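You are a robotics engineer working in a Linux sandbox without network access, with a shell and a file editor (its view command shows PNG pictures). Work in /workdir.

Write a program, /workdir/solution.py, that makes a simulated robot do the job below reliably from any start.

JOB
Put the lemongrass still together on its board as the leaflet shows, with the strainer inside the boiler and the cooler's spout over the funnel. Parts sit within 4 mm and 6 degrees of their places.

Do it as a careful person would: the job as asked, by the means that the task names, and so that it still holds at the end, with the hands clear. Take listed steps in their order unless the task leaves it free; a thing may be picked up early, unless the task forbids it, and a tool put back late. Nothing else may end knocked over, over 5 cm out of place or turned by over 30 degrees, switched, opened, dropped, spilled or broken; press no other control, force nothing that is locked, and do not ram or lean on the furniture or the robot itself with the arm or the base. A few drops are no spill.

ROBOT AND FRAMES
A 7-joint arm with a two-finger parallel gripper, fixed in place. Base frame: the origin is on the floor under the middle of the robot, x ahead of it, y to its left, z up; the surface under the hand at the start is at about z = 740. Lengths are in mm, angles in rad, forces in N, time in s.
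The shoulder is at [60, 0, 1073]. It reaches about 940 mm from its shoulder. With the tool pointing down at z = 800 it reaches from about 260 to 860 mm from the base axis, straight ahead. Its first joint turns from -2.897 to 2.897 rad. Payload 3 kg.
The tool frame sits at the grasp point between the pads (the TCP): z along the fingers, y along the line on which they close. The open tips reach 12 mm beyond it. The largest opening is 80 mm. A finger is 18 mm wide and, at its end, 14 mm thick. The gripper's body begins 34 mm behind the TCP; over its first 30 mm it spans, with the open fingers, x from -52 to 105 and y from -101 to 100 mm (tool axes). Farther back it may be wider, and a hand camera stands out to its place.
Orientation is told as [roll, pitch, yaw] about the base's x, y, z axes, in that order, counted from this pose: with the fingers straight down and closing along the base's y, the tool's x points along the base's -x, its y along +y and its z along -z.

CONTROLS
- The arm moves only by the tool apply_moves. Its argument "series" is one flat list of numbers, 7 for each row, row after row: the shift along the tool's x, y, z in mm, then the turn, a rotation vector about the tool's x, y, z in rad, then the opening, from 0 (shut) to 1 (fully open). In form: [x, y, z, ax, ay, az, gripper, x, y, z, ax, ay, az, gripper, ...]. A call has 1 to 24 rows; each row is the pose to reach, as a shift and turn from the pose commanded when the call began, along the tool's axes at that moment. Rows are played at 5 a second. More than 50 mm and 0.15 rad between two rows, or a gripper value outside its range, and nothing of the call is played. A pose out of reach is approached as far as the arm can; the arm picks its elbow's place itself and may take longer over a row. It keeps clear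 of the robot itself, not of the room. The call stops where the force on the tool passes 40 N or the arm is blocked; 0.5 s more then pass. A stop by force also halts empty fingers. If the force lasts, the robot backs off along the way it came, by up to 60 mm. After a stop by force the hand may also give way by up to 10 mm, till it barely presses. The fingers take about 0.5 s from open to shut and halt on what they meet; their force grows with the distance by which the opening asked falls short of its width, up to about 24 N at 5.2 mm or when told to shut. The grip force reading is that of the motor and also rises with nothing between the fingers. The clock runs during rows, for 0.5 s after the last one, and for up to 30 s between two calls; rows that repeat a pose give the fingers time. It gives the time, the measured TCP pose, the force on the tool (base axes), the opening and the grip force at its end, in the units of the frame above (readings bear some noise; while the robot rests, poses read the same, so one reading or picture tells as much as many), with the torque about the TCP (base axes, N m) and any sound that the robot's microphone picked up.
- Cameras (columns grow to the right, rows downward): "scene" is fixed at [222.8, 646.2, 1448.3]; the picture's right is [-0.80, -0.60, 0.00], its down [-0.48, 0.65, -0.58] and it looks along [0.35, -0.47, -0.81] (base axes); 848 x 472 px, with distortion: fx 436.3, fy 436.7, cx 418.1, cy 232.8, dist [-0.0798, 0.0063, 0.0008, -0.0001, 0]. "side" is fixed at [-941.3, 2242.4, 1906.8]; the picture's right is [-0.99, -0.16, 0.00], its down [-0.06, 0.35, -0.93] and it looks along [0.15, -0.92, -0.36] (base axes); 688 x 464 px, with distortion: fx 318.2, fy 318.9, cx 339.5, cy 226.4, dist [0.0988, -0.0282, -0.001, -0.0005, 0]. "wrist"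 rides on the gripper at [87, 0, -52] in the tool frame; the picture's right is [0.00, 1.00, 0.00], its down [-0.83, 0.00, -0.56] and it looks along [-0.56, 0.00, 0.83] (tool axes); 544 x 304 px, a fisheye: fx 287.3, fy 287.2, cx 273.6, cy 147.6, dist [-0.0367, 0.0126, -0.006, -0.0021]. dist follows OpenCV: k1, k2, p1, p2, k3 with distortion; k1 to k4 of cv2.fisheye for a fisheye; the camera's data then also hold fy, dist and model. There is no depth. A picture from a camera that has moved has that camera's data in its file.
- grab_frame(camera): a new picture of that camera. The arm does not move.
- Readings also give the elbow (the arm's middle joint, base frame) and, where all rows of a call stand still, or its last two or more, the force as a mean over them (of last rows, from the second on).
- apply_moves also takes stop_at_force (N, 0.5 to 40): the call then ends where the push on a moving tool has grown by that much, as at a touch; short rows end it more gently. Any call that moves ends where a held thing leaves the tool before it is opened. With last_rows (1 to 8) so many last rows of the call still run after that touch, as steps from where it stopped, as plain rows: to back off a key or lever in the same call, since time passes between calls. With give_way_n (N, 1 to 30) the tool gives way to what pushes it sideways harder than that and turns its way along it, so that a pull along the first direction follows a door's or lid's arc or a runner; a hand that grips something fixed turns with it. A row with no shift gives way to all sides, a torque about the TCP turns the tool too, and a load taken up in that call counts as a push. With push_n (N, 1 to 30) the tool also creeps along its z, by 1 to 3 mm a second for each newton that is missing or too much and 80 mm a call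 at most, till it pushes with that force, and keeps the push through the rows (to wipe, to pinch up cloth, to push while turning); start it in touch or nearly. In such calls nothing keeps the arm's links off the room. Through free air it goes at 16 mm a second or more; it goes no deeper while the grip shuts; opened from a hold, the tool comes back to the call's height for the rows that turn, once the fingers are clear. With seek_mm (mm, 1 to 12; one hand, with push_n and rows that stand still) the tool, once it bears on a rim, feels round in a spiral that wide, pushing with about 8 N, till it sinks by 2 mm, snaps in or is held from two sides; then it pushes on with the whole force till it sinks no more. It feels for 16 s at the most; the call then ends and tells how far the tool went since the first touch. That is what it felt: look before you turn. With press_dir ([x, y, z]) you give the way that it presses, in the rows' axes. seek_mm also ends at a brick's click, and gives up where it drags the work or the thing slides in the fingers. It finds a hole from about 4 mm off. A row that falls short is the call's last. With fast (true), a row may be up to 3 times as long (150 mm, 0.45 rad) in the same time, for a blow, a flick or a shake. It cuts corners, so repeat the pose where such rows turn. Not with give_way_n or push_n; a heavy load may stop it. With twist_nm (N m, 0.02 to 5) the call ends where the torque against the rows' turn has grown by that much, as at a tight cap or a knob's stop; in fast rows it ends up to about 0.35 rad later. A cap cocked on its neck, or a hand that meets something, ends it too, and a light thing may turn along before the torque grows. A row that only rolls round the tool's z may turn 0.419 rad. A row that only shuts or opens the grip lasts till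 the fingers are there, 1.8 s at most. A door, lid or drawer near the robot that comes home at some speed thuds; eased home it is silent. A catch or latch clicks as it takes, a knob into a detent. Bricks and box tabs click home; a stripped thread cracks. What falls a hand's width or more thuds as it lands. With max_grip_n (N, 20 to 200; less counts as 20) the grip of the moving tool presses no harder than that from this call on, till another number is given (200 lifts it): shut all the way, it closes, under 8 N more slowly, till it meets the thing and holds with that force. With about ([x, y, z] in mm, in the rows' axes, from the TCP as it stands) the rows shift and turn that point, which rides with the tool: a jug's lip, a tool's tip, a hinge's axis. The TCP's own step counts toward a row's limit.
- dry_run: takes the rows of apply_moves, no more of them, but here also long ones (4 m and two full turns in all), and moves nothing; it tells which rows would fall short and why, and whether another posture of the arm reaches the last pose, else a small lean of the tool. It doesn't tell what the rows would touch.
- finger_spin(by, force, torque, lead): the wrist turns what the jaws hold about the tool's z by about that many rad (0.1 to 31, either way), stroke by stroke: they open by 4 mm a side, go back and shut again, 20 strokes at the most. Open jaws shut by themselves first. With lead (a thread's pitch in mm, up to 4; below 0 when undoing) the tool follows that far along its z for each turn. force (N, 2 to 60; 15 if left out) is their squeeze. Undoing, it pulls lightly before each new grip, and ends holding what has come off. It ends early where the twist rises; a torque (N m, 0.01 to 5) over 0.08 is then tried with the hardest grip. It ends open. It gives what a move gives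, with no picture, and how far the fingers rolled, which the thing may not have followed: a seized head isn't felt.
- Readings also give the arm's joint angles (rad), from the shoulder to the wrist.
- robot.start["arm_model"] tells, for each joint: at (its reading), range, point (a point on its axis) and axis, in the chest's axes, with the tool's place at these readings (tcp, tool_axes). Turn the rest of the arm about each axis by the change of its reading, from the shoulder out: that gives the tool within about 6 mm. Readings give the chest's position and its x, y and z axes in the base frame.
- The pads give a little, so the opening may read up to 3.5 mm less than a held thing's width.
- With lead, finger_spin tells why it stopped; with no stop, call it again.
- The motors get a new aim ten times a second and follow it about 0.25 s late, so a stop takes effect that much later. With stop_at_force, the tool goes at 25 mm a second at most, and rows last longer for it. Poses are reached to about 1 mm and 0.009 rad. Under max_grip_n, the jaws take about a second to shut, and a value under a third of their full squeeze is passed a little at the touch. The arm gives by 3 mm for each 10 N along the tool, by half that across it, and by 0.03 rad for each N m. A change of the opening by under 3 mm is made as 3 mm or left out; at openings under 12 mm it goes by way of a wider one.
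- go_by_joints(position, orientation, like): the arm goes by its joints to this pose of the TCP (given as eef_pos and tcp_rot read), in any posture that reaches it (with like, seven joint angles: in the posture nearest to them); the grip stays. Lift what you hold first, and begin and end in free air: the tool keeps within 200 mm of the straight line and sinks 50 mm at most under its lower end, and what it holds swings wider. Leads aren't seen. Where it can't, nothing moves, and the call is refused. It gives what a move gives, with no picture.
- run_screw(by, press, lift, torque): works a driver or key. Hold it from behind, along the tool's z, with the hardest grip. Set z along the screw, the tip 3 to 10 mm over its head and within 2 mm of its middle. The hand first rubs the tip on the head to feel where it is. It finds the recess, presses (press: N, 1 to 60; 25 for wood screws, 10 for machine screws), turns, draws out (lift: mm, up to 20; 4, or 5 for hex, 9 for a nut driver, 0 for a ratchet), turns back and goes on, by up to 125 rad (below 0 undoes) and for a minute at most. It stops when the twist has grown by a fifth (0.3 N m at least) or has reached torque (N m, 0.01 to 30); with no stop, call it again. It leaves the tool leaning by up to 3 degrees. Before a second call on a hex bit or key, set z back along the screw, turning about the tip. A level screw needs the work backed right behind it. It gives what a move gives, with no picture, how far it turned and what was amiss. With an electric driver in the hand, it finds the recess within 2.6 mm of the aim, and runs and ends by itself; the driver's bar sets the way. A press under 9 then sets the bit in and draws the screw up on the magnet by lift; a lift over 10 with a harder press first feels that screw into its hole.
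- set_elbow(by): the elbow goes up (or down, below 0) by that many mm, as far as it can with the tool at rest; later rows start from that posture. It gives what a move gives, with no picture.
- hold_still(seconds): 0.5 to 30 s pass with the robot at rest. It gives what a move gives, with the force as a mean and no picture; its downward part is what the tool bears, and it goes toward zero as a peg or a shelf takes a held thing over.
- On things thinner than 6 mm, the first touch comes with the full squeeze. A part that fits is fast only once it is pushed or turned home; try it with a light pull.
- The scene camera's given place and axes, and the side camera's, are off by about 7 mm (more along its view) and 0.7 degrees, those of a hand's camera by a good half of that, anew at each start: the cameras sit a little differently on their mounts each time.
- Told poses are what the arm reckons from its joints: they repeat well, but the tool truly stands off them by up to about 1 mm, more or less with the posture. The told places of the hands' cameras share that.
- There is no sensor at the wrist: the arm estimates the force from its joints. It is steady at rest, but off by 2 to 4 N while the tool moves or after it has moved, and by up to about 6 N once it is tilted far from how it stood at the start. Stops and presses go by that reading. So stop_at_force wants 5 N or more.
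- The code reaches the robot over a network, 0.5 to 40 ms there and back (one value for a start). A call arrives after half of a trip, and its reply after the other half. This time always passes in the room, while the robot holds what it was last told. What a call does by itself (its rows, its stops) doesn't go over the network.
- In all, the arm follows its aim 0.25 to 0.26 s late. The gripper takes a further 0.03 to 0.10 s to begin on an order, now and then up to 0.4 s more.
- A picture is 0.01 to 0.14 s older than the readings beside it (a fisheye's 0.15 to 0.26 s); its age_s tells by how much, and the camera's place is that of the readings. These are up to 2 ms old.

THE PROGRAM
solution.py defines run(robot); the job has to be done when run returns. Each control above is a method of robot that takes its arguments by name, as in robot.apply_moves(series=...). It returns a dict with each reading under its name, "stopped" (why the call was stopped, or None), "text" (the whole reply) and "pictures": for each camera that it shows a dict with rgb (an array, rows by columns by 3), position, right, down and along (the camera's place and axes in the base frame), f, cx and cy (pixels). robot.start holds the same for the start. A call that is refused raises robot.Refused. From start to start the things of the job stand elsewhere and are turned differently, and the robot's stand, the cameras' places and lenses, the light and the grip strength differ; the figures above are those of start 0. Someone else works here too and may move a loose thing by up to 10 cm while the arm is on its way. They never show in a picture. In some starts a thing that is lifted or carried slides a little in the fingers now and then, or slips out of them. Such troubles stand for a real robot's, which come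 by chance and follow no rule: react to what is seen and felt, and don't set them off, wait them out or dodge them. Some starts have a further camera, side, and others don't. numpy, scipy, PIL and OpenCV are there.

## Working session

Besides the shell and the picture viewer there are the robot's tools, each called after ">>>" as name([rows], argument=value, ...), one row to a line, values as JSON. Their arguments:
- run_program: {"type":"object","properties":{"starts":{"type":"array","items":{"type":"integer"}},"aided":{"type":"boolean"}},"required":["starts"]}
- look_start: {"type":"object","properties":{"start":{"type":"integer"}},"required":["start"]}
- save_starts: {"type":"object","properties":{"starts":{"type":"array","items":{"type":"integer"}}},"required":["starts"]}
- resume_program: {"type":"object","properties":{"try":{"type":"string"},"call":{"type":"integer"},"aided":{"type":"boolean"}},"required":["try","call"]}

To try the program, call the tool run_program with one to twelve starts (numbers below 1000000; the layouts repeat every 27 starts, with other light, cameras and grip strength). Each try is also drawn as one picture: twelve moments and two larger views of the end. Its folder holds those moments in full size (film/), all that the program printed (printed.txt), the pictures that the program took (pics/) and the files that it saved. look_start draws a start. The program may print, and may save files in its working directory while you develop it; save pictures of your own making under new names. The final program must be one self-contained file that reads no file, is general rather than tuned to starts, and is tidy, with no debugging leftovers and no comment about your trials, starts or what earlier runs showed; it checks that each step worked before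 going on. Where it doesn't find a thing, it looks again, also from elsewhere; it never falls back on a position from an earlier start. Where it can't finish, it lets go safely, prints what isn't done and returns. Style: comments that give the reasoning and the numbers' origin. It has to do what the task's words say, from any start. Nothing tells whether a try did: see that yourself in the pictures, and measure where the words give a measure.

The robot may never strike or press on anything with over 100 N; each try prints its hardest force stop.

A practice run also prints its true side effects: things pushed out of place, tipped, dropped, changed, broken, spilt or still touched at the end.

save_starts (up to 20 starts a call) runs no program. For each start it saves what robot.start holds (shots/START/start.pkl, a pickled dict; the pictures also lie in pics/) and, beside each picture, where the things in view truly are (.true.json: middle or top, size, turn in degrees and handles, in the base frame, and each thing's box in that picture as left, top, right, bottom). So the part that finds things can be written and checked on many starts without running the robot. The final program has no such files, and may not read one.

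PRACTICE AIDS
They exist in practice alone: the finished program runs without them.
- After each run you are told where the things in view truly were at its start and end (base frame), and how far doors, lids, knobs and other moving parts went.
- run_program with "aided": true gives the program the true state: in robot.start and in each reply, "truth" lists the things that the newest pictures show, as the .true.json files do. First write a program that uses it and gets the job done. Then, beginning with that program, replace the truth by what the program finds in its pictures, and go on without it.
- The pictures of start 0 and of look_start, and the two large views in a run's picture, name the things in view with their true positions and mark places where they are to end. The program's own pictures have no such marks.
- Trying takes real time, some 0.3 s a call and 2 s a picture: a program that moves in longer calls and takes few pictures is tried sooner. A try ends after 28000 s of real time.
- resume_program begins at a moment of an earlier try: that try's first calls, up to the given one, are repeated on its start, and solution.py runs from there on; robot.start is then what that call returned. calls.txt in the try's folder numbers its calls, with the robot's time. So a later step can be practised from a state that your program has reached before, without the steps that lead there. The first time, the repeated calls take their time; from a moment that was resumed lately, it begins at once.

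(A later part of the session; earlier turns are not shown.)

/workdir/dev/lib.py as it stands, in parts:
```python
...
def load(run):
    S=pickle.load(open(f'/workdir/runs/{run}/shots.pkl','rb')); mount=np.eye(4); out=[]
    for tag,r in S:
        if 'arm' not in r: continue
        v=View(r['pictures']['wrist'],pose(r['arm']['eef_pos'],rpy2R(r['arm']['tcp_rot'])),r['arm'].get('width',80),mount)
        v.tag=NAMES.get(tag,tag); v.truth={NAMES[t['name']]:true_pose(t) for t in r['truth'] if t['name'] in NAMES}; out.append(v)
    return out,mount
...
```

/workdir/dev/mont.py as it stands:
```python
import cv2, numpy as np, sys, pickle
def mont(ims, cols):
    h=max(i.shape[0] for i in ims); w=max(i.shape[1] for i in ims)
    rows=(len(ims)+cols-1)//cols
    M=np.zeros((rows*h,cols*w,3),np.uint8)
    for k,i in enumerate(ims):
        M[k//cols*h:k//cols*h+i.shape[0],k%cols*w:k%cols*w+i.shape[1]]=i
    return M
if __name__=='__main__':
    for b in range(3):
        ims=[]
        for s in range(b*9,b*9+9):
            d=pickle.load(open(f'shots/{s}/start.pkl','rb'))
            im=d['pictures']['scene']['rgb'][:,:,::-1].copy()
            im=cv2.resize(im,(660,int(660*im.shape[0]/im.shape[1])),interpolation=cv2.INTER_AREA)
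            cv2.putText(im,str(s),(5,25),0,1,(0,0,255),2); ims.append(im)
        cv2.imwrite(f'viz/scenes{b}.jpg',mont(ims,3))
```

```bash
cd /workdir; ls; wc -l src/* dev/*
```

```text
dev
pics
runs
shots
solution.py
src
start0
viz
   10 src/10_head.py
  191 src/20_shapes.py
   20 src/30_parts.py
  172 src/40_vision.py
   54 dev/base.py
   32 dev/calib_sift.py
   19 dev/cam.py
   10 dev/crops.py
   89 dev/explore1.py
   87 dev/explore2.py
   33 dev/lib.py
   54 dev/measure.py
   17 dev/mont.py
   31 dev/side.py
  819 total
```

```bash
cd /workdir; cat src/10_head.py src/20_shapes.py src/30_parts.py
```

```text
import functools

import cv2
import numpy as np
from scipy import ndimage
from scipy.spatial.transform import Rotation

TABLE = 740.0
# A finger's sections from tip to root: tool z, half width in x, inner and outer face beyond the opening.
FINGER = [(12, 9, 0, 14), (-9, 10, 0, 15), (-12, 10, 6, 18), (-34, 12, 10, 27)]

# ----------------------------------------------------------------------------
# Geometry.  A pose is a 4 x 4 matrix; lengths are in mm.
# ----------------------------------------------------------------------------

UP = np.array([0.0, 0.0, 1.0])


def unit(v):
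    return v / (np.linalg.norm(v, axis=-1, keepdims=True) + 1e-12)


def turn(vector):
    return Rotation.from_rotvec(vector).as_matrix()


def pose(position=(0, 0, 0), axes=np.eye(3)):
    matrix = np.eye(4)
    matrix[:3, :3], matrix[:3, 3] = axes, position
    return matrix


def upright(x, y, z, yaw=0.0):
    return pose((x, y, z), turn(UP * yaw))


def inverse(matrix):
    return pose(-matrix[:3, :3].T @ matrix[:3, 3], matrix[:3, :3].T)


def carry(matrix, points):
    return np.asarray(points, float) @ matrix[:3, :3].T + matrix[:3, 3]


def shifted(matrix, shift):
    return pose(matrix[:3, 3] + shift, matrix[:3, :3])


def heading(matrix):
    return np.arctan2(matrix[1, 0], matrix[0, 0])


def lean(matrix):
    return np.arccos(np.clip(matrix[2, 2], -1, 1))


def wrap(angle):
    return (angle + np.pi) % (2 * np.pi) - np.pi


def to_segments(points, starts, ends):
    """Distance from each point to the nearest of some line segments."""
    along = ends - starts
    offset = points[..., None, :] - starts
    share = np.clip((offset * along).sum(-1) / (along * along).sum(-1), 0, 1)
    return np.linalg.norm(offset - share[..., None] * along, axis=-1).min(-1)


# Each solid tells how far points are from it (negative inside) and which
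# edges, as points with their directions, an eye at some place could see.

class Turned:
    """A solid of revolution; its outline (radius, height) runs up the outside."""

    CELL, BORDER = 0.5, 12.0
    CREASE = np.radians(42)  # gentler bends are shaded smoothly and show no line

    def __init__(self, outline, at=0.0):
        self.outline = np.array(outline, float)
        self.at = np.array([at, 0.0, 0.0])
        self.step = np.roll(self.outline, -1, 0) - self.outline
        self.normal = unit(self.step[:, ::-1] * [1, -1])
        before = np.roll(self.step, 1, 0)
        self.bend = wrap(np.arctan2(*self.step.T[::-1]) - np.arctan2(*before.T[::-1]))
        self.low = np.array([0.0, self.outline[:, 1].min() - self.BORDER])
        self.high = self.outline.max(0) + self.BORDER
        grid = np.stack(np.meshgrid(*(np.arange(a, b + 1, self.CELL) for a, b in zip(self.low, self.high)),
                                    indexing="ij"), -1)
        walls = (self.outline[:, 0] > 0) | (self.step[:, 0] != 0)
        starts, ends = self.outline[walls], (self.outline + self.step)[walls]
        r, z = grid[..., :1], grid[..., 1:] + 1e-6
        crossing = starts[:, 0] + (z - starts[:, 1]) * (ends - starts)[:, 0] / ((ends - starts)[:, 1] + 1e-9)
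        inside = (((starts[:, 1] > z) != (ends[:, 1] > z)) & (r < crossing)).sum(-1) % 2
        self.table = to_segments(grid, starts, ends) * (1 - 2 * inside)

    def distance(self, points):
        local = points - self.at
        flat = np.stack([np.hypot(local[..., 0], local[..., 1]), local[..., 2]], -1)
        near = np.clip(flat, self.low, self.high)
        cell = np.rint((near - self.low) / self.CELL).astype(int)
        return np.hypot(*np.moveaxis(flat - near, -1, 0)) + self.table[cell[..., 0], cell[..., 1]]

    def edges(self, eye, spacing):
        x, y, height = eye - self.at
        away, bearing = np.hypot(x, y) + 1e-6, np.arctan2(y, x)
        points, directions = [], []
        for k, (r, z) in enumerate(self.outline):
            if r > 0:  # the circle through this corner: a crease, or part of the silhouette
                angle = bearing + np.linspace(0, 2 * np.pi, max(10, int(2 * np.pi * r / spacing)), endpoint=False)
                sight = np.stack([away * np.cos(angle - bearing) - r, np.full(len(angle), height - z)], -1)
                faces = sight @ self.normal[[k - 1, k]].T > 0
                shown = faces.any(1) if abs(self.bend[k]) > self.CREASE else faces[:, 0] != faces[:, 1]
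                angle = angle[shown if self.bend[k] > 0 else shown & faces.all(1)]
                points.append(np.stack([r * np.cos(angle), r * np.sin(angle), np.full(len(angle), z)], -1))
                directions.append(np.stack([-np.sin(angle), np.cos(angle), 0 * angle], -1))
            out, up = self.normal[k]
            grazing = (out * r + up * (z - height)) / (out * away) if out > 0.05 else 2
            if abs(grazing) < 1:  # the two lines along which the eye grazes this wall
                count = max(1, int(np.linalg.norm(self.step[k]) / spacing))
                line = self.outline[k] + (np.arange(count)[:, None] + 0.5) / count * self.step[k]
                for angle in bearing + np.arccos(grazing) * np.array([-1, 1]):
                    axes = np.array([[np.cos(angle), np.sin(angle), 0], UP])
                    points.append(line @ axes)
                    directions.append(np.tile(unit(self.step[k]) @ axes, (count, 1)))
        return np.vstack(points) + self.at, np.vstack(directions)


class Tube:
    """A round bar along a line of points (x, z) in the part's middle plane."""

    def __init__(self, line, radius):
        self.line, self.radius = np.insert(np.array(line, float), 1, 0.0, axis=1), radius

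    def distance(self, points):
        return to_segments(points, self.line[:-1], self.line[1:]) - self.radius

    def edges(self, eye, spacing):
        middles, directions = along_lines(self.line[:-1], self.line[1:], spacing)
        side = self.radius * unit(np.cross(directions, middles - eye))
        return np.vstack([middles + side, middles - side]), np.vstack([directions, directions])


class Slab:
    """A box of the given size about a pose."""

    def __init__(self, size, place):
        self.half, self.place = np.array(size) / 2, place

    def distance(self, points):
        beyond = np.abs(carry(inverse(self.place), points)) - self.half
        return np.linalg.norm(np.maximum(beyond, 0), axis=-1) + np.minimum(beyond.max(-1), 0)

    def edges(self, eye, spacing):
        top = self.half * [[-1, -1, 1], [1, -1, 1], [1, 1, 1], [-1, 1, 1]]
        corners = carry(self.place, np.vstack([top, top * [1, 1, -1]]))
        return along_lines(corners, corners[[1, 2, 3, 0, 5, 6, 7, 4]], 2 * spacing)


def along_lines(starts, ends, spacing):
    points, directions = [], []
    for start, end in zip(starts, ends):
        count = max(1, int(np.linalg.norm(end - start) / spacing))
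        points.append(start + (np.arange(count)[:, None] + 0.5) / count * (end - start))
        directions.append(np.tile(unit(end - start), (count, 1)))
    return np.vstack(points), np.vstack(directions)


class Shape:
    """Solids in a thing's own frame, whose origin is at its foot."""

    def __init__(self, *solids):
        self.solids = solids
        eyes = 500 * np.array([[1, 0, 0], [-1, 0, 0], [0, 1, 0], [0, -1, 0], [0.1, 0, 1], [0.1, 0, -1]])
        self.skin = np.vstack([solid.edges(eye, 8.0)[0] for solid in solids for eye in eyes])
        self.middle = (self.skin.min(0) + self.skin.max(0)) / 2
        self.radius = np.linalg.norm(self.skin - self.middle, axis=1).max()
        self.top = self.skin[:, 2].max()

    def distance(self, points):
        return np.min([solid.distance(points) for solid in self.solids], axis=0)

    def hides(self, points, eye, slack=0.5):
        """Which of the points this shape hides from the eye (all in its own frame)."""
        way = unit(eye - points)
        nearest = ((self.middle - points) * way).sum(1)
        passes = np.linalg.norm(points + nearest[:, None] * way - self.middle, axis=1) < self.radius
        gone = np.maximum(1.5, nearest - self.radius)
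        end = np.minimum(nearest + self.radius, np.linalg.norm(eye - points, axis=1))
        hidden = np.zeros(len(points), bool)
        active = np.flatnonzero(passes & (gone < end))
        while len(active):  # each ray strides on by the room that it has
            room = self.distance(points[active] + gone[active, None] * way[active])
            hidden[active] = room < -slack
            gone[active] += np.maximum(room, 1.5)
            active = active[~hidden[active] & (gone[active] < end[active])]
        return hidden

    def edges(self, eye, spacing):
        points, directions = (np.vstack(part) for part in zip(*(s.edges(eye, spacing) for s in self.solids)))
        shown = ~self.hides(points, eye)
        return points[shown], directions[shown]

BOARD_TOP, HEARTH, PILLAR, COASTER = 16.0, -85.0, 40.0, 112.0
SHAPES = {
 "board": Shape(Slab((300,130,16), pose((0,0,8))),
    Turned([(27,16),(43,16),(43,20),(41,22),(27,22)], HEARTH),
    Turned([(0,16),(22,16),(14,28),(14,96),(33,96),(33,118),(30,118),(28,116),(28,100),(0,100)], PILLAR),
    Turned([(21.5,16),(25,16),(25,22),(21.5,22)], COASTER)),
 "lamp": Shape(Turned([(0,0),(25,0),(25,18),(19,21.5),(9,24),(9,29),(3,29),(3,35),(0,35)])),
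 "stand": Shape(Turned([(45,0),(48,0),(48,48),(45,48)])),
 "boiler": Shape(Turned([(0,0),(40,0),(51,12),(55,27),(51,42),(43,51),(30,57),(34,57),(34,60),(27.5,60),(27.5,80),(24.5,80),(24.5,50),(0,50)])),
 "strainer": Shape(Turned([(0,0),(20,0),(22.5,3),(22.5,40),(27,40),(27,42),(6,42),(6,62),(0,62)])),
 "dome": Shape(Turned([(0,0),(33,0),(33,18),(39,26),(41.5,34),(37,46),(26,56),(12,62),(12,82),(9,82),(7,80),(7,66),(0,66)])),
 "bottle": Shape(Turned([(0,0),(20,0),(20,32),(18,37),(14,40),(9,41),(9,58),(6.5,58),(5,56.5),(5,40),(0,40)])),
 "funnel": Shape(Turned([(0,0),(4,0),(4,13),(20,27),(20,37),(17,37),(17,28),(4,16),(0,16)])),
 "cooler": Shape(Turned([(0,0),(26,0),(26,84),(23,88),(12,88),(12,103),(9,103),(7,101),(7,88),(0,88)]), Tube([(26,13),(68,11),(72,5)],2.5)),
 "pipe": Shape(Tube([(-62.5,3),(-62.5,31),(-60,36.5),(-54,39),(54,33),(60,30.5),(62.5,25),(62.5,3)],6), Turned([(0,34),(8,34),(8,58),(5.5,58),(4,56.5),(4,44),(0,44)],-41)),
 "thermometer": Shape(Turned([(0,0),(3,0),(3,20),(18,20),(18,32),(0,32)])),
 "block": Shape(Slab((190,130,17), pose((0,0,8.5)))),
 "leaflet": Shape(Slab((420,297,2), pose((0,-29,133), turn([np.radians(63),0,0])))),
}
```

```bash
cd /workdir; cat src/40_vision.py dev/lib.py dev/measure.py dev/base.py
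```

```text
# ----------------------------------------------------------------------------
# Pictures of the wrist camera, and fitting shapes to their edges.
# ----------------------------------------------------------------------------

def sample(image, pixels):
    """The image's values at any array of (column, row) places."""
    flat = pixels.reshape(-1, 2).astype(np.float32)
    padded = np.resize(flat, (-(-len(flat) // 512) or 1, 512, 2)) if len(flat) else np.zeros((1, 1, 2), np.float32)
    values = cv2.remap(image, padded, None, cv2.INTER_LINEAR)
    return values.reshape(-1, *image.shape[2:])[:len(flat)].reshape(*pixels.shape[:-1], *image.shape[2:])


class View:
    """One picture.  `mount` is shared by all views: how the camera truly sits."""

    def __init__(self, picture, tool, opening, mount):
        self.rgb = picture["rgb"].astype(np.float32)
        left, _, right = np.linalg.svd(np.array([picture[k] for k in ("right", "down", "along")]).T)
        self.told = pose(picture["position"], left @ right)
        self.focal = np.array([picture["f"], picture["fy"]])
        self.centre = np.array([picture["cx"], picture["cy"]])
        self.bend = np.append(np.array(picture["dist"])[::-1], 1.0)
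        self.tool, self.mount = tool, mount
        self.free = self.unobstructed(opening)

    @property
    def camera(self):
        return self.told @ self.mount

    def lens(self, local):
        """Pixels of points in the camera's frame (OpenCV's fisheye model)."""
        across = np.hypot(local[..., 0], local[..., 1]) + 1e-9
        angle = np.arctan2(across, local[..., 2])
        reach = angle * np.polyval(self.bend, np.minimum(angle, 1.2) ** 2)
        return local[..., :2] * (reach / across)[..., None] * self.focal + self.centre

    def project(self, points):
        return self.lens(carry(inverse(self.camera), points))

    def unobstructed(self, opening):
        """1 where the picture shows the room, 0 on the fingers and the dark corners."""
        rows, columns = self.rgb.shape[:2]
        free = np.zeros((rows, columns), np.uint8)
        cv2.circle(free, tuple(int(c) for c in self.centre), int(self.focal[0] * 1.0), 1, -1)
        for side in (-1, 1):
            for near, far in zip(FINGER, FINGER[1:]):
                corners = [(x * half, side * (opening / 2 + y), z)
                           for z, half, *ys in (near, far) for x in (-1, 1) for y in ys]
                hull = cv2.convexHull(self.project(carry(self.tool, corners)).astype(np.int32))
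                cv2.fillConvexPoly(free, hull, 0)
        return cv2.erode(free, np.ones((7, 7), np.uint8), borderValue=0).astype(np.float32)

    def grain(self):
        """Per pixel, the doubled direction of the edge there, of length up to 1."""
        smooth = cv2.GaussianBlur(self.rgb, (0, 0), 0.7)
        dx, dy = (cv2.Sobel(smooth, cv2.CV_32F, k, 1 - k) / 8 for k in (1, 0))
        xx, yy, xy = (dx * dx).sum(-1), (dy * dy).sum(-1), (dx * dy).sum(-1)
        return np.dstack([xx - yy, 2 * xy]) * (self.free / (xx + yy + 8.0 ** 2))[..., None]

    def outline(self, shape, place, others=(), pitch=3.0):
        """The shape's visible edge points (own frame), their pixels and normals."""
        eye = carry(inverse(place), self.camera[:3, 3])
        spacing = pitch * np.linalg.norm(eye - shape.middle) / self.focal[0]
        points, directions = shape.edges(eye, spacing)
        world = carry(place, points)
        pixels = self.project(world)
        tangent = self.project(carry(place, points + directions)) - pixels
        keep = (sample(self.free, pixels) > 0.99) & (np.linalg.norm(tangent, axis=1) > 0.3 * pitch / spacing)
        for other, where in others:
            back = inverse(where)
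            keep[keep] = ~other.hides(carry(back, world[keep]), carry(back, self.camera[:3, 3]), slack=-0.7)
        return points[keep], pixels[keep], unit(tangent[keep][:, ::-1] * [1, -1])

    def agreement(self, pixels, normals):
        """Near 1 where the picture has an edge with that normal, 0 on average elsewhere."""
        doubled = np.stack([normals[..., 0] ** 2 - normals[..., 1] ** 2, 2 * normals[..., 0] * normals[..., 1]], -1)
        return (sample(self.grain, pixels) * doubled).sum(-1)

    def edge_near(self, pixels, normals, reach):
        """How far along each normal the likeliest edge lies, and how clear it is (0 to 1)."""
        steps = np.arange(-reach - 1.0, reach + 1.01, 0.25)
        across = pixels[:, None] + steps[:, None] * normals[:, None]
        along = normals[:, None, ::-1] * [1, -1]
        colours = sum(sample(self.rgb, across + k * along) for k in (-1, 0, 1)) / 3
        slope = np.linalg.norm(colours[:, 6:] - colours[:, :-6], axis=-1) / 1.5
        before, here, after, steps = slope[:, :-2], slope[:, 1:-1], slope[:, 2:], steps[4:-4]
        merit = np.where((here >= before) & (here > after), np.sqrt(here), 0) * np.exp(-(steps / reach) ** 2)
        best = np.arange(len(pixels)), merit.argmax(1)
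        before, here, after = before[best], here[best], after[best]
        fine = 0.125 * (after - before) / np.maximum(2 * here - before - after, 1e-6)
        return steps[best[1]] + np.clip(fine, -0.2, 0.2), np.clip((here - 5) / 15, 0, 1) * (merit[best] > 0)


def nudged(matrix, change, pivot):
    """A pose shifted by change[:3] and turned by change[3:] about a pivot, in the base frame."""
    spin = turn(change[3:])
    return pose(pivot + spin @ (matrix[:3, 3] - pivot) + change[:3], spin @ matrix[:3, :3])


def edge_equations(view, shape, place, others, reach, pivot, axes=np.eye(3)):
    """Weighted rows of a least-squares step: by the thing's pose, by the camera's mount, and the gaps."""
    points, pixels, normals = view.outline(shape, place, others)
    gap, clear = view.edge_near(pixels, normals, reach)
    world = carry(place, points)
    local = carry(inverse(view.camera), world)
    by_local = np.stack([((view.lens(local + 0.1 * axis) - pixels) * normals).sum(1) / 0.1 for axis in np.eye(3)], 1)
    by_world = by_local @ view.camera[:3, :3].T
    by_pose = np.hstack([by_world @ axes, np.cross(world - pivot, by_world) @ axes])
    by_mount = -np.hstack([by_local, np.cross(local, by_local)])
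    # Neighbouring points err alike, so a long outline counts for less than its points' number.
    weight = np.sqrt(clear / (1 + (gap / (0.3 * reach)) ** 2) / (0.4 ** 2 + 0.08 ** 2 * len(gap)))
    hits = clear * (np.abs(gap) < 0.8)
    return by_pose * weight[:, None], by_mount * weight[:, None], gap * weight, hits


def fit(shape, guess, views, freedom, others=(), axes=np.eye(3), reaches=(3, 2, 1.5, 1.5)):
    """Draw a pose to the edges in some views.

    freedom: how far the guess may be off, along and about the three axes.
    Returns the pose and the share of the outline that lies on edges.
    """
    place, total = guess, np.zeros(6)
    prior = np.diag(1 / np.maximum(freedom, 1e-6))
    for reach in reaches:
        pivot = carry(place, shape.middle)
        rows, _, gaps, hits = (np.concatenate(part) for part in zip(
            *(edge_equations(view, shape, place, others, reach, pivot, axes) for view in views)))
        change = np.linalg.lstsq(np.vstack([rows, prior]), np.append(gaps, -prior @ total), rcond=None)[0]
        total += change
        place = nudged(place, np.append(axes @ change[:3], axes @ change[3:]), pivot)
    return place, hits.sum() / (len(hits) + 10)


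def slide(shape, guess, views, span, step, others=(), axes=np.eye(3)[:2]):
    """The shift of a pose, within a span along two axes, that fits the edges best, and its score."""
    line = np.arange(-span, span + 0.01, step)
    shifts = np.stack(np.meshgrid(line, line), -1).reshape(-1, 2)
    score, count = np.zeros(len(shifts)), 0
    for view in views:
        points, pixels, normals = view.outline(shape, guess, others, pitch=4.0)
        world = carry(guess, points)
        slopes = np.stack([view.project(world + axis) - pixels for axis in axes])
        score += view.agreement(pixels + np.tensordot(shifts, slopes, 1), normals).sum(1)
        count += len(points)
    best = score.argmax()
    return shifted(guess, shifts[best] @ axes), score[best] / (count + 10)


def calibrate(sightings, mount):
    """Find the camera's true seat from things seen in several views; changes mount in place.

    sightings: lists [shape, pose, views, others, freedom]; the poses are improved too.
    """
    total = np.zeros((len(sightings) + 1, 6))
    freedom = np.array([s[4] for s in sightings] + [[4, 4, 4, 0.01, 0.01, 0.01]])  # the maker's tolerance
    prior = np.diag(1 / np.maximum(freedom.ravel(), 1e-6))
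    for reach in (5, 4, 3, 2, 1.5, 1.5):
        rows, gaps = [prior], [-prior @ total.ravel()]
        for k, (shape, place, views, others, _) in enumerate(sightings):
            for view in views:
                by_pose, by_mount, gap, _ = edge_equations(view, shape, place, others, reach, place[:3, 3])
                row = np.zeros((len(gap), total.size))
                row[:, 6 * k:6 * k + 6], row[:, -6:] = by_pose, by_mount
                rows.append(row)
                gaps.append(gap)
        change = np.linalg.lstsq(np.vstack(rows), np.concatenate(gaps), rcond=None)[0].reshape(-1, 6)
        total += change
        for sighting, step in zip(sightings, change):
            sighting[1] = nudged(sighting[1], step, sighting[1][:3, 3])
        mount[:] = mount @ pose(change[-1, :3], turn(change[-1, 3:]))
import glob, pickle, sys, os
for f in sorted(glob.glob('/workdir/src/*.py')):
    exec(compile(open(f).read(),f,'exec'))
sys.path.insert(0,'/workdir/dev')
from mont import mont
from base import rpy2R
NAMES={'still board':'board','spirit lamp':'lamp','black pot stand':'stand','copper boiler':'boiler','lemongrass strainer':'strainer','copper dome':'dome','amber bottle':'bottle','small funnel':'funnel','copper cooler':'cooler','copper pipe':'pipe','thermometer':'thermometer','drilled block':'block','leaflet':'leaflet'}
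def true_pose(t):
    n=NAMES[t['name']]; y=np.radians(t['yaw']); P=upright(*t['centre'][:2],t['foot_top_z'][0],y)
    if n=='cooler': P=P@pose((-24,0,0))
    return P
def load(run):
    S=pickle.load(open(f'/workdir/runs/{run}/shots.pkl','rb')); mount=np.eye(4); out=[]
    for tag,r in S:
        if 'arm' not in r: continue
        v=View(r['pictures']['wrist'],pose(r['arm']['eef_pos'],rpy2R(r['arm']['tcp_rot'])),r['arm'].get('width',80),mount)
        v.tag=NAMES.get(tag,tag); v.truth={NAMES[t['name']]:true_pose(t) for t in r['truth'] if t['name'] in NAMES}; out.append(v)
    return out,mount
def draw(v,items,sc=4,crop=None,pad=12,size=None):
    px=[v.outline(s,p,o,2.5)[1:] for s,p,o in items]
    allp=np.vstack([p for p,n in px]+[np.zeros((0,2))])
    H,W=v.rgb.shape[:2]
    if crop is None and len(allp): crop=[max(0,int(allp[:,0].min()-pad)),max(0,int(allp[:,1].min()-pad)),min(W,int(allp[:,0].max()+pad)),min(H,int(allp[:,1].max()+pad))]
    if crop is None: crop=[0,0,W,H]
    if size: sc=size/max(crop[2]-crop[0],crop[3]-crop[1])
    im=(v.rgb*(0.6+0.4*v.free[...,None]))[crop[1]:crop[3],crop[0]:crop[2],::-1].astype(np.uint8)
    im=cv2.resize(im,None,fx=sc,fy=sc,interpolation=cv2.INTER_CUBIC)
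    for p,n in px:
        if not len(p): continue
        gap,cl=v.edge_near(p,n,1.5)
        for q,g,c in zip(p,gap,cl):
            cv2.circle(im,tuple(np.rint(((q-crop[:2]+0.5)*sc-0.5)*8).astype(int)),8,(0,255,0) if c>0.3 and abs(g)<0.6 else (255,0,255),-1,cv2.LINE_AA,3)
    return np.ascontiguousarray(im[::-1,::-1])
from lib import *
import time
def solve(run):
    V,mount=load(run); sight=[]; names=[]
    for n in SHAPES:
        vs=[v for v in V if v.tag==n and n in v.truth and np.linalg.norm(v.project(carry(v.truth[n],SHAPES[n].middle))-v.centre)<90]
        if not vs: continue
        ref=vs[-1].truth[n]; vs=[v for v in vs if np.abs(v.truth[n]-ref).max()<0.1]
        others=[(SHAPES[m],p) for m,p in vs[0].truth.items() if m!=n and m not in('leaflet','block')]
        sight.append([SHAPES[n],ref,vs,others,[1,1,0.5,0,0,0.02 if n in('board','pipe','cooler') else 0]]); names.append(n)
    ref=[s[1] for s in sight]
    for k in range(2): calibrate(sight,mount)
    return V,mount,dict(zip(names,sight)),dict(zip(names,ref))
def residuals(R,n):
    sh=SHAPES[n]; rows={}
    for V,mount,S,ref in R:
        if n not in S: continue
        _,P,vs,others,_=S[n]
        for v in vs:
            pts,px,nr=v.outline(sh,P,others,2); 
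            if not len(pts): continue
            gap,cl=v.edge_near(px,nr,2.5)
            J=np.stack([((v.project(carry(P,pts+0.1*a))-px)*nr).sum(1)/0.1 for a in np.eye(3)],1)
            for si,s in enumerate(sh.solids):
                if not isinstance(s,Turned): continue
                l=pts-s.at; r=np.hypot(l[:,0],l[:,1])+1e-9; rz=np.stack([r,l[:,2]],1); Jr=(J[:,0]*l[:,0]+J[:,1]*l[:,1])/r
                used=np.zeros(len(r),bool)
                for k,o in enumerate(s.outline):
                    m=np.linalg.norm(rz-o,axis=1)<1e-4; used|=m
                    if m.any(): rows.setdefault((si,k,0),[]).append(np.stack([Jr[m],J[m,2],J[m,0],gap[m],cl[m]],1))
                for k,o in enumerate(s.outline):
                    m=~used&(to_segments(rz,o[None],o[None]+s.step[k])<1e-4)
                    if m.any(): rows.setdefault((si,k,1),[]).append(np.stack([Jr[m]*s.normal[k,0]+J[m,2]*s.normal[k,1],0*Jr[m],J[m,0],gap[m],cl[m]],1))
    for (si,k,t),A in sorted(rows.items()):
        A=np.vstack(A); s=sh.solids[si]
        if A[:,4].sum()<12: continue
        x=np.zeros(3); use=np.array([1,1,n in('board','pipe')])
        for it in range(10):
            e=A[:,3]-(A[:,:3]*use)@x; w=A[:,4]/(1+(e/0.4)**2); B=A[:,:3]*use
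            x=np.linalg.solve(B.T@(B*w[:,None])+np.eye(3)*0.5,B.T@(w*A[:,3]))
        o=s.outline[k]
        print(f'   {n} {si} '+(f'wall {o}->{o+s.step[k]} out {x[0]:+.2f}' if t else f'rim {o} -> {o[0]+x[0]:.2f} {o[1]+x[1]:.2f}')+(f' du {x[2]:+.2f}' if use[2] else '')+f'  n {len(A)} good {np.mean(A[:,4]*(np.abs(e)<0.5)):.2f}')
if __name__=='__main__':
    R=[]
    for run in ['006_start22','005_start20','009_start28','009_start32','009_start36']:
        t=time.time(); R.append(solve(run)); V,mount,S,ref=R[-1]
        print(run,np.round(mount[:3,3],2),np.round(np.degrees(Rotation.from_matrix(mount[:3,:3]).as_rotvec()),2),'%.0fs'%(time.time()-t))
        if len(sys.argv)<2: print('   ',' '.join(f'{n[:4]}'+'(%.1f %.1f %.1f)'%tuple(S[n][1][:3,3]-ref[n][:3,3]) for n in S))
    for n in (sys.argv[1:] or SHAPES): residuals(R,n)
    V,mount,S,ref=R[0]; ims=[]
    for n,(sh,P,vs,o,_) in S.items():
        if len(sys.argv)>1 and n not in sys.argv: continue
        for v in ([vs[1],vs[-1]] if len(sys.argv)<2 else [vs[1],vs[len(vs)//2],vs[-2],vs[-1]]): ims.append(draw(v,[(sh,P,o)],size=380 if len(sys.argv)<2 else 480))
    cv2.imwrite('/workdir/viz/a.jpg',mont(ims,5 if len(sys.argv)<2 else 4))
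import numpy as np, pickle, time
from scipy.spatial.transform import Rotation as Rot
R0=np.diag([-1.,1.,-1.])
def rpy2R(r): return Rot.from_euler('xyz',r).as_matrix()@R0
def R2rpy(R): return Rot.from_matrix(R@R0).as_euler('xyz')
def Rz(a): return Rot.from_euler('z',a).as_matrix()
def Ry(a): return Rot.from_euler('y',a).as_matrix()
CAM_T=np.array([87.,0,-52]); CAM_R=np.array([[0,1,0],[-0.8268,0,-0.5626],[-0.5626,0,0.8268]]).T
class Arm:
    def __init__(s,robot):
        s.r=robot; s.last=robot.start; s.p=np.array(robot.start['eef_pos']); s.R=rpy2R(robot.start['tcp_rot']); s.g=1.0; s.shots=[]
    def sync(s):
        s.p=np.array(s.last['eef_pos']); s.R=rpy2R(s.last['tcp_rot'])
    def move(s,p,R=None,g=None,step=45,**kw):
        R=s.R if R is None else R; g=s.g if g is None else g; p=np.array(p,float)
        rv=Rot.from_matrix(s.R.T@R).as_rotvec(); d=s.R.T@(p-s.p)
        n=max(1,int(np.ceil(np.linalg.norm(d)/step)),int(np.ceil(np.linalg.norm(rv)/0.14)))
        if n>24:
            s.move((p+s.p)/2,s.R@Rot.from_rotvec(rv/2).as_matrix(),g,step,**kw); return s.move(p,R,g,step,**kw)
        rows=[v for k in range(1,n+1) for v in [*(d*k/n),*(rv*k/n),g]]
        s.last=s.r.apply_moves(series=[float(v) for v in rows],**kw); s.g=g
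        if s.last['stopped']: print('stopped',s.last['stopped']); s.sync()
        else:
            s.p,s.R=p,R
            if np.linalg.norm(s.last['eef_pos']-p)>3 or Rot.from_matrix(rpy2R(s.last['tcp_rot']).T@R).magnitude()>0.03:
                print('SHORT',p,s.last['text']); s.sync()
        return s.last
    def snap(s,tag=''):
        r=s.r.grab_frame(camera='wrist'); s.shots.append((tag,r)); return r
def look_pose(target,yaw,pitch,dist):
    R=rpy2R([0,pitch,yaw]); ax=R@CAM_R[:,2]
    return np.array(target)-ax*dist-R@CAM_T,R
SH=np.array([60.,0,1073])
def reach(p,R):
    z=R[:,2]; v=p-207*z-SH; a=v@z; b=np.linalg.norm(v-a*z)
    return np.hypot(a,b-88)
def boxpts(x,y,z,st=12):
    ax=[np.linspace(a,b,max(2,int((b-a)/st)+1)) for a,b in (x,y,z)]
    return np.stack(np.meshgrid(*ax),-1).reshape(-1,3)
HAND=np.vstack([boxpts((-32,32),(-101,101),(-105,-34)),boxpts((0,108),(-22,22),(-85,-34)),boxpts((-52,0),(-30,30),(-100,-34)),
  boxpts((-10,10),(38,62),(-34,12)),boxpts((-10,10),(-62,-38),(-34,12)),boxpts((-60,60),(-60,60),(-260,-105),20)])
def clearance(p,R,things):
    P=HAND@R.T+p; c=P[:,2].min()-740
    for t in things:
        q=(P-t['centre'])@Rz(np.radians(t['yaw'])); d=np.abs(q)-np.array(t['size'])/2
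        c=min(c,(np.linalg.norm(np.maximum(d,0),axis=1)+np.minimum(d.max(1),0)).min())
    return c

def wrist_bend(p,R):
    z=R[:,2]; v=p-207*z-SH; u=v-(v@z)*z; u/=np.linalg.norm(u); w=v-88*u; d=np.linalg.norm(w)
    if d>718: return 0
    el=np.arctan2(w[2],np.hypot(w[0],w[1]))-np.arccos((d*d+392.8**2-326.6**2)/(2*d*392.8))-np.arctan2(82.5,384)
    az=np.arctan2(w[1],w[0]); f=np.array([np.cos(el)*np.cos(az),np.cos(el)*np.sin(az),np.sin(el)])
    return np.arccos(f@z)*np.sign(f@u)
```

View /workdir/start0/pics/000_scene.png

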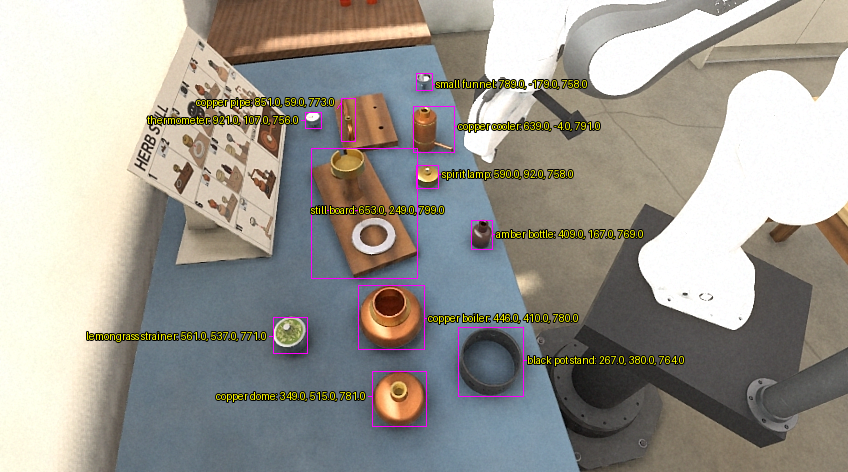

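```bash
cd /workdir; cat dev/explore2.py dev/mont.py; ls runs viz; ls runs/009_start27; python3 -c "
import json;d=json.load(open('shots/0/pics/000_scene.true.json'));print(json.dumps(d)[:2500])" || ls shots/0 shots/0/pics
```

```text
import numpy as np, pickle, time
from scipy.spatial.transform import Rotation as Rot
R0=np.diag([-1.,1.,-1.])
def rpy2R(r): return Rot.from_euler('xyz',r).as_matrix()@R0
def R2rpy(R): return Rot.from_matrix(R@R0).as_euler('xyz')
def Rz(a): return Rot.from_euler('z',a).as_matrix()
def Ry(a): return Rot.from_euler('y',a).as_matrix()
CAM_T=np.array([87.,0,-52]); CAM_R=np.array([[0,1,0],[-0.8268,0,-0.5626],[-0.5626,0,0.8268]]).T
class Arm:
    def __init__(s,robot):
        s.r=robot; s.last=robot.start; s.p=np.array(robot.start['eef_pos']); s.R=rpy2R(robot.start['tcp_rot']); s.g=1.0; s.shots=[]
    def sync(s):
        s.p=np.array(s.last['eef_pos']); s.R=rpy2R(s.last['tcp_rot'])
    def move(s,p,R=None,g=None,step=45,**kw):
        R=s.R if R is None else R; g=s.g if g is None else g; p=np.array(p,float)
        rv=Rot.from_matrix(s.R.T@R).as_rotvec(); d=s.R.T@(p-s.p)
        n=max(1,int(np.ceil(np.linalg.norm(d)/step)),int(np.ceil(np.linalg.norm(rv)/0.14)))
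        if n>24:
            s.move((p+s.p)/2,s.R@Rot.from_rotvec(rv/2).as_matrix(),g,step,**kw); return s.move(p,R,g,step,**kw)
        rows=[v for k in range(1,n+1) for v in [*(d*k/n),*(rv*k/n),g]]
        s.last=s.r.apply_moves(series=[float(v) for v in rows],**kw); s.g=g
        if s.last['stopped']: print('stopped',s.last['stopped']); s.sync()
        else:
            s.p,s.R=p,R
            if np.linalg.norm(s.last['eef_pos']-p)>3 or Rot.from_matrix(rpy2R(s.last['tcp_rot']).T@R).magnitude()>0.03:
                print('SHORT',p,s.last['text']); s.sync()
        return s.last
    def snap(s,tag=''):
        r=s.r.grab_frame(camera='wrist'); s.shots.append((tag,r)); return r
def look_pose(target,yaw,pitch,dist):
    R=rpy2R([0,pitch,yaw]); ax=R@CAM_R[:,2]
    return np.array(target)-ax*dist-R@CAM_T,R
SH=np.array([60.,0,1073])
def reach(p,R):
    z=R[:,2]; v=p-207*z-SH; a=v@z; b=np.linalg.norm(v-a*z)
    return np.hypot(a,b-88)
def boxpts(x,y,z,st=12):
    ax=[np.linspace(a,b,max(2,int((b-a)/st)+1)) for a,b in (x,y,z)]
    return np.stack(np.meshgrid(*ax),-1).reshape(-1,3)
HAND=np.vstack([boxpts((-32,32),(-101,101),(-105,-34)),boxpts((0,108),(-22,22),(-85,-34)),boxpts((-52,0),(-30,30),(-100,-34)),
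  boxpts((-10,10),(38,62),(-34,12)),boxpts((-10,10),(-62,-38),(-34,12)),boxpts((-60,60),(-60,60),(-260,-105),20)])
def clearance(p,R,things):
    P=HAND@R.T+p; c=P[:,2].min()-740
    for t in things:
        q=(P-t['centre'])@Rz(np.radians(t['yaw'])); d=np.abs(q)-np.array(t['size'])/2
        c=min(c,(np.linalg.norm(np.maximum(d,0),axis=1)+np.minimum(d.max(1),0)).min())
    return c

def wrist_bend(p,R):
    z=R[:,2]; v=p-207*z-SH; u=v-(v@z)*z; u/=np.linalg.norm(u); w=v-88*u; d=np.linalg.norm(w)
    if d>718: return 0
    el=np.arctan2(w[2],np.hypot(w[0],w[1]))-np.arccos((d*d+392.8**2-326.6**2)/(2*d*392.8))-np.arctan2(82.5,384)
    az=np.arctan2(w[1],w[0]); f=np.array([np.cos(el)*np.cos(az),np.cos(el)*np.sin(az),np.sin(el)])
    return np.arccos(f@z)*np.sign(f@u)
def run(robot):
    a=Arm(robot)
    T={t['name']:t for t in robot.start['truth']}
    def snap(tag):
        r=a.snap(tag); r['arm']={k:a.last[k] for k in('eef_pos','tcp_rot','joint angles','width')}
        for t in r['truth']: T[t['name']]=t
    a.move([a.p[0],a.p[1],1130])
    for r,z,pitch,azs in ((400,1130,0.2,(75,45,15,-15,-45)),(640,1100,0.3,(-35,-5,25,55,85))):
        for az in np.radians(azs):
            a.move([60+r*np.cos(az),r*np.sin(az),z],rpy2R([0,pitch,az])); snap('survey')
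    def go(p,R):
        th=list(T.values())
        e0=R2rpy(a.R); e1=R2rpy(R)
        path=[(a.p+(p-a.p)*f,a.R@Rot.from_rotvec(Rot.from_matrix(a.R.T@R).as_rotvec()*f).as_matrix()) for f in np.linspace(0,1,15)]
        ok=all(clearance(*q,th)>10 and wrist_bend(*q)>0.3 for q in path)
        if not ok:
            def hi(q):
                q=q.copy(); r=np.hypot(q[0],q[1]); q[:2]*=min(1,600/r); q[2]=max(q[2],1000); return q
            a.move(a.p+[0,0,max(0,930-a.p[2])]); a.move(hi(a.p),rpy2R([0,0,e0[2]])); a.move(hi(p),rpy2R([0,0,e1[2]])); a.move(p+[0,0,max(0,930-p[2])],R)
        a.move(p,R)
    for n in sorted(T,key=lambda n:-np.arctan2(T[n]['centre'][1],T[n]['centre'][0])):
        if n in('leaflet','drilled block'): continue
        for dy in ((-0.6,0.6) if n!='still board' else (-1.5,0,1.5,3)):
            t=T[n]; th=list(T.values())
            c=np.array(t['centre']); az=np.arctan2(c[1],c[0]-60); done=False
            D=170+max(t['size'][2]/2,t['size'][0]/3)
            for dd in (0,30,60):
                for pitch in (0,-0.15,-0.3,-0.45,-0.6):
                    p,R=look_pose(c,az+dy,pitch,D+dd)
                    if reach(p,R)<705 and wrist_bend(p,R)>0.3 and min(clearance(p+[0,0,h],R,th) for h in (0,30,60,90,120))>12:
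                        go(p,R); snap(n); done=True; break
                if done: break
    pickle.dump(a.shots,open('shots.pkl','wb'))
import cv2, numpy as np, sys, pickle
def mont(ims, cols):
    h=max(i.shape[0] for i in ims); w=max(i.shape[1] for i in ims)
    rows=(len(ims)+cols-1)//cols
    M=np.zeros((rows*h,cols*w,3),np.uint8)
    for k,i in enumerate(ims):
        M[k//cols*h:k//cols*h+i.shape[0],k%cols*w:k%cols*w+i.shape[1]]=i
    return M
if __name__=='__main__':
    for b in range(3):
        ims=[]
        for s in range(b*9,b*9+9):
            d=pickle.load(open(f'shots/{s}/start.pkl','rb'))
            im=d['pictures']['scene']['rgb'][:,:,::-1].copy()
            im=cv2.resize(im,(660,int(660*im.shape[0]/im.shape[1])),interpolation=cv2.INTER_AREA)
            cv2.putText(im,str(s),(5,25),0,1,(0,0,255),2); ims.append(im)
        cv2.imwrite(f'viz/scenes{b}.jpg',mont(ims,3))
runs:
002_start1
004_start26
005_start20
006_start22
007_start20
008_start15
009_start27
009_start28
009_start29
009_start30
009_start31
009_start32
009_start33
009_start34
009_start35
009_start36
009_start37
009_start38

viz:
a.jpg
b.jpg
b.png
scenes0.jpg
scenes1.jpg
scenes2.jpg
calls.txt
film
film.png
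pics
printed.txt
shots.pkl
solution.py
{"time_s": 0.0, "things": [{"name": "still board", "centre": [653.0, 249.0, 799.0], "size": [300.0, 130.0, 118.0], "yaw": -31.0, "tilt": 0, "foot_top_z": [740.0, 858.0], "box": [311, 148, 417, 278]}, {"name": "spirit lamp", "centre": [590.0, 92.0, 758.0], "size": [50.0, 50.0, 35.0], "yaw": 11.0, "tilt": 0, "foot_top_z": [740.0, 775.0], "box": [416, 165, 438, 188]}, {"name": "black pot stand", "centre": [267.0, 380.0, 764.0], "size": [96.0, 96.0, 48.0], "yaw": 24.0, "tilt": 0, "foot_top_z": [740.0, 788.0], "box": [458, 327, 523, 396]}, {"name": "copper boiler", "centre": [446.0, 410.0, 780.0], "size": [110.0, 110.0, 80.0], "yaw": -34.0, "tilt": 0, "foot_top_z": [740.0, 820.0], "box": [358, 285, 424, 349]}, {"name": "lemongrass strainer", "centre": [561.0, 537.0, 771.0], "size": [54.0, 54.0, 62.0], "yaw": 27.0, "tilt": 0, "foot_top_z": [740.0, 802.0], "box": [273, 317, 307, 353]}, {"name": "copper dome", "centre": [349.0, 515.0, 781.0], "size": [83.0, 83.0, 82.0], "yaw": 166.0, "tilt": 0, "foot_top_z": [740.0, 822.0], "box": [372, 371, 426, 426]}, {"name": "amber bottle", "centre": [409.0, 167.0, 769.0], "size": [40.0, 40.0, 58.0], "yaw": 70.0, "tilt": 0, "foot_top_z": [740.0, 798.0], "box": [471, 220, 492, 249]}, {"name": "small funnel", "centre": [789.0, -179.0, 758.0], "size": [38.0, 40.0, 37.0], "yaw": -13.0, "tilt": 0, "foot_top_z": [740.0, 777.0], "box": [416, 73, 432, 90]}, {"name": "copper cooler", "centre": [639.0, -4.0, 791.0], "size": [102.0, 54.0, 103.0], "yaw": -168.0, "tilt": 0, "foot_top_z": [740.0, 843.0], "box": [413, 106, 454, 152]}, {"name": "copper pipe", "centre": [851.0, 59.0, 773.0], "size": [140.0, 16.0, 58.0], "yaw": -40.0, "tilt": 0, "foot_top_z": [744.0, 802.0], "box": [341, 98, 355, 141]}, {"name": "thermometer",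 "centre": [921.0, 107.0, 756.0], "size": [36.0, 36.0, 33.0], "yaw": -102.0, "tilt": 0, "foot_top_z": [740.0, 773.0], "box": [305, 112, 321, 128]}]}
```

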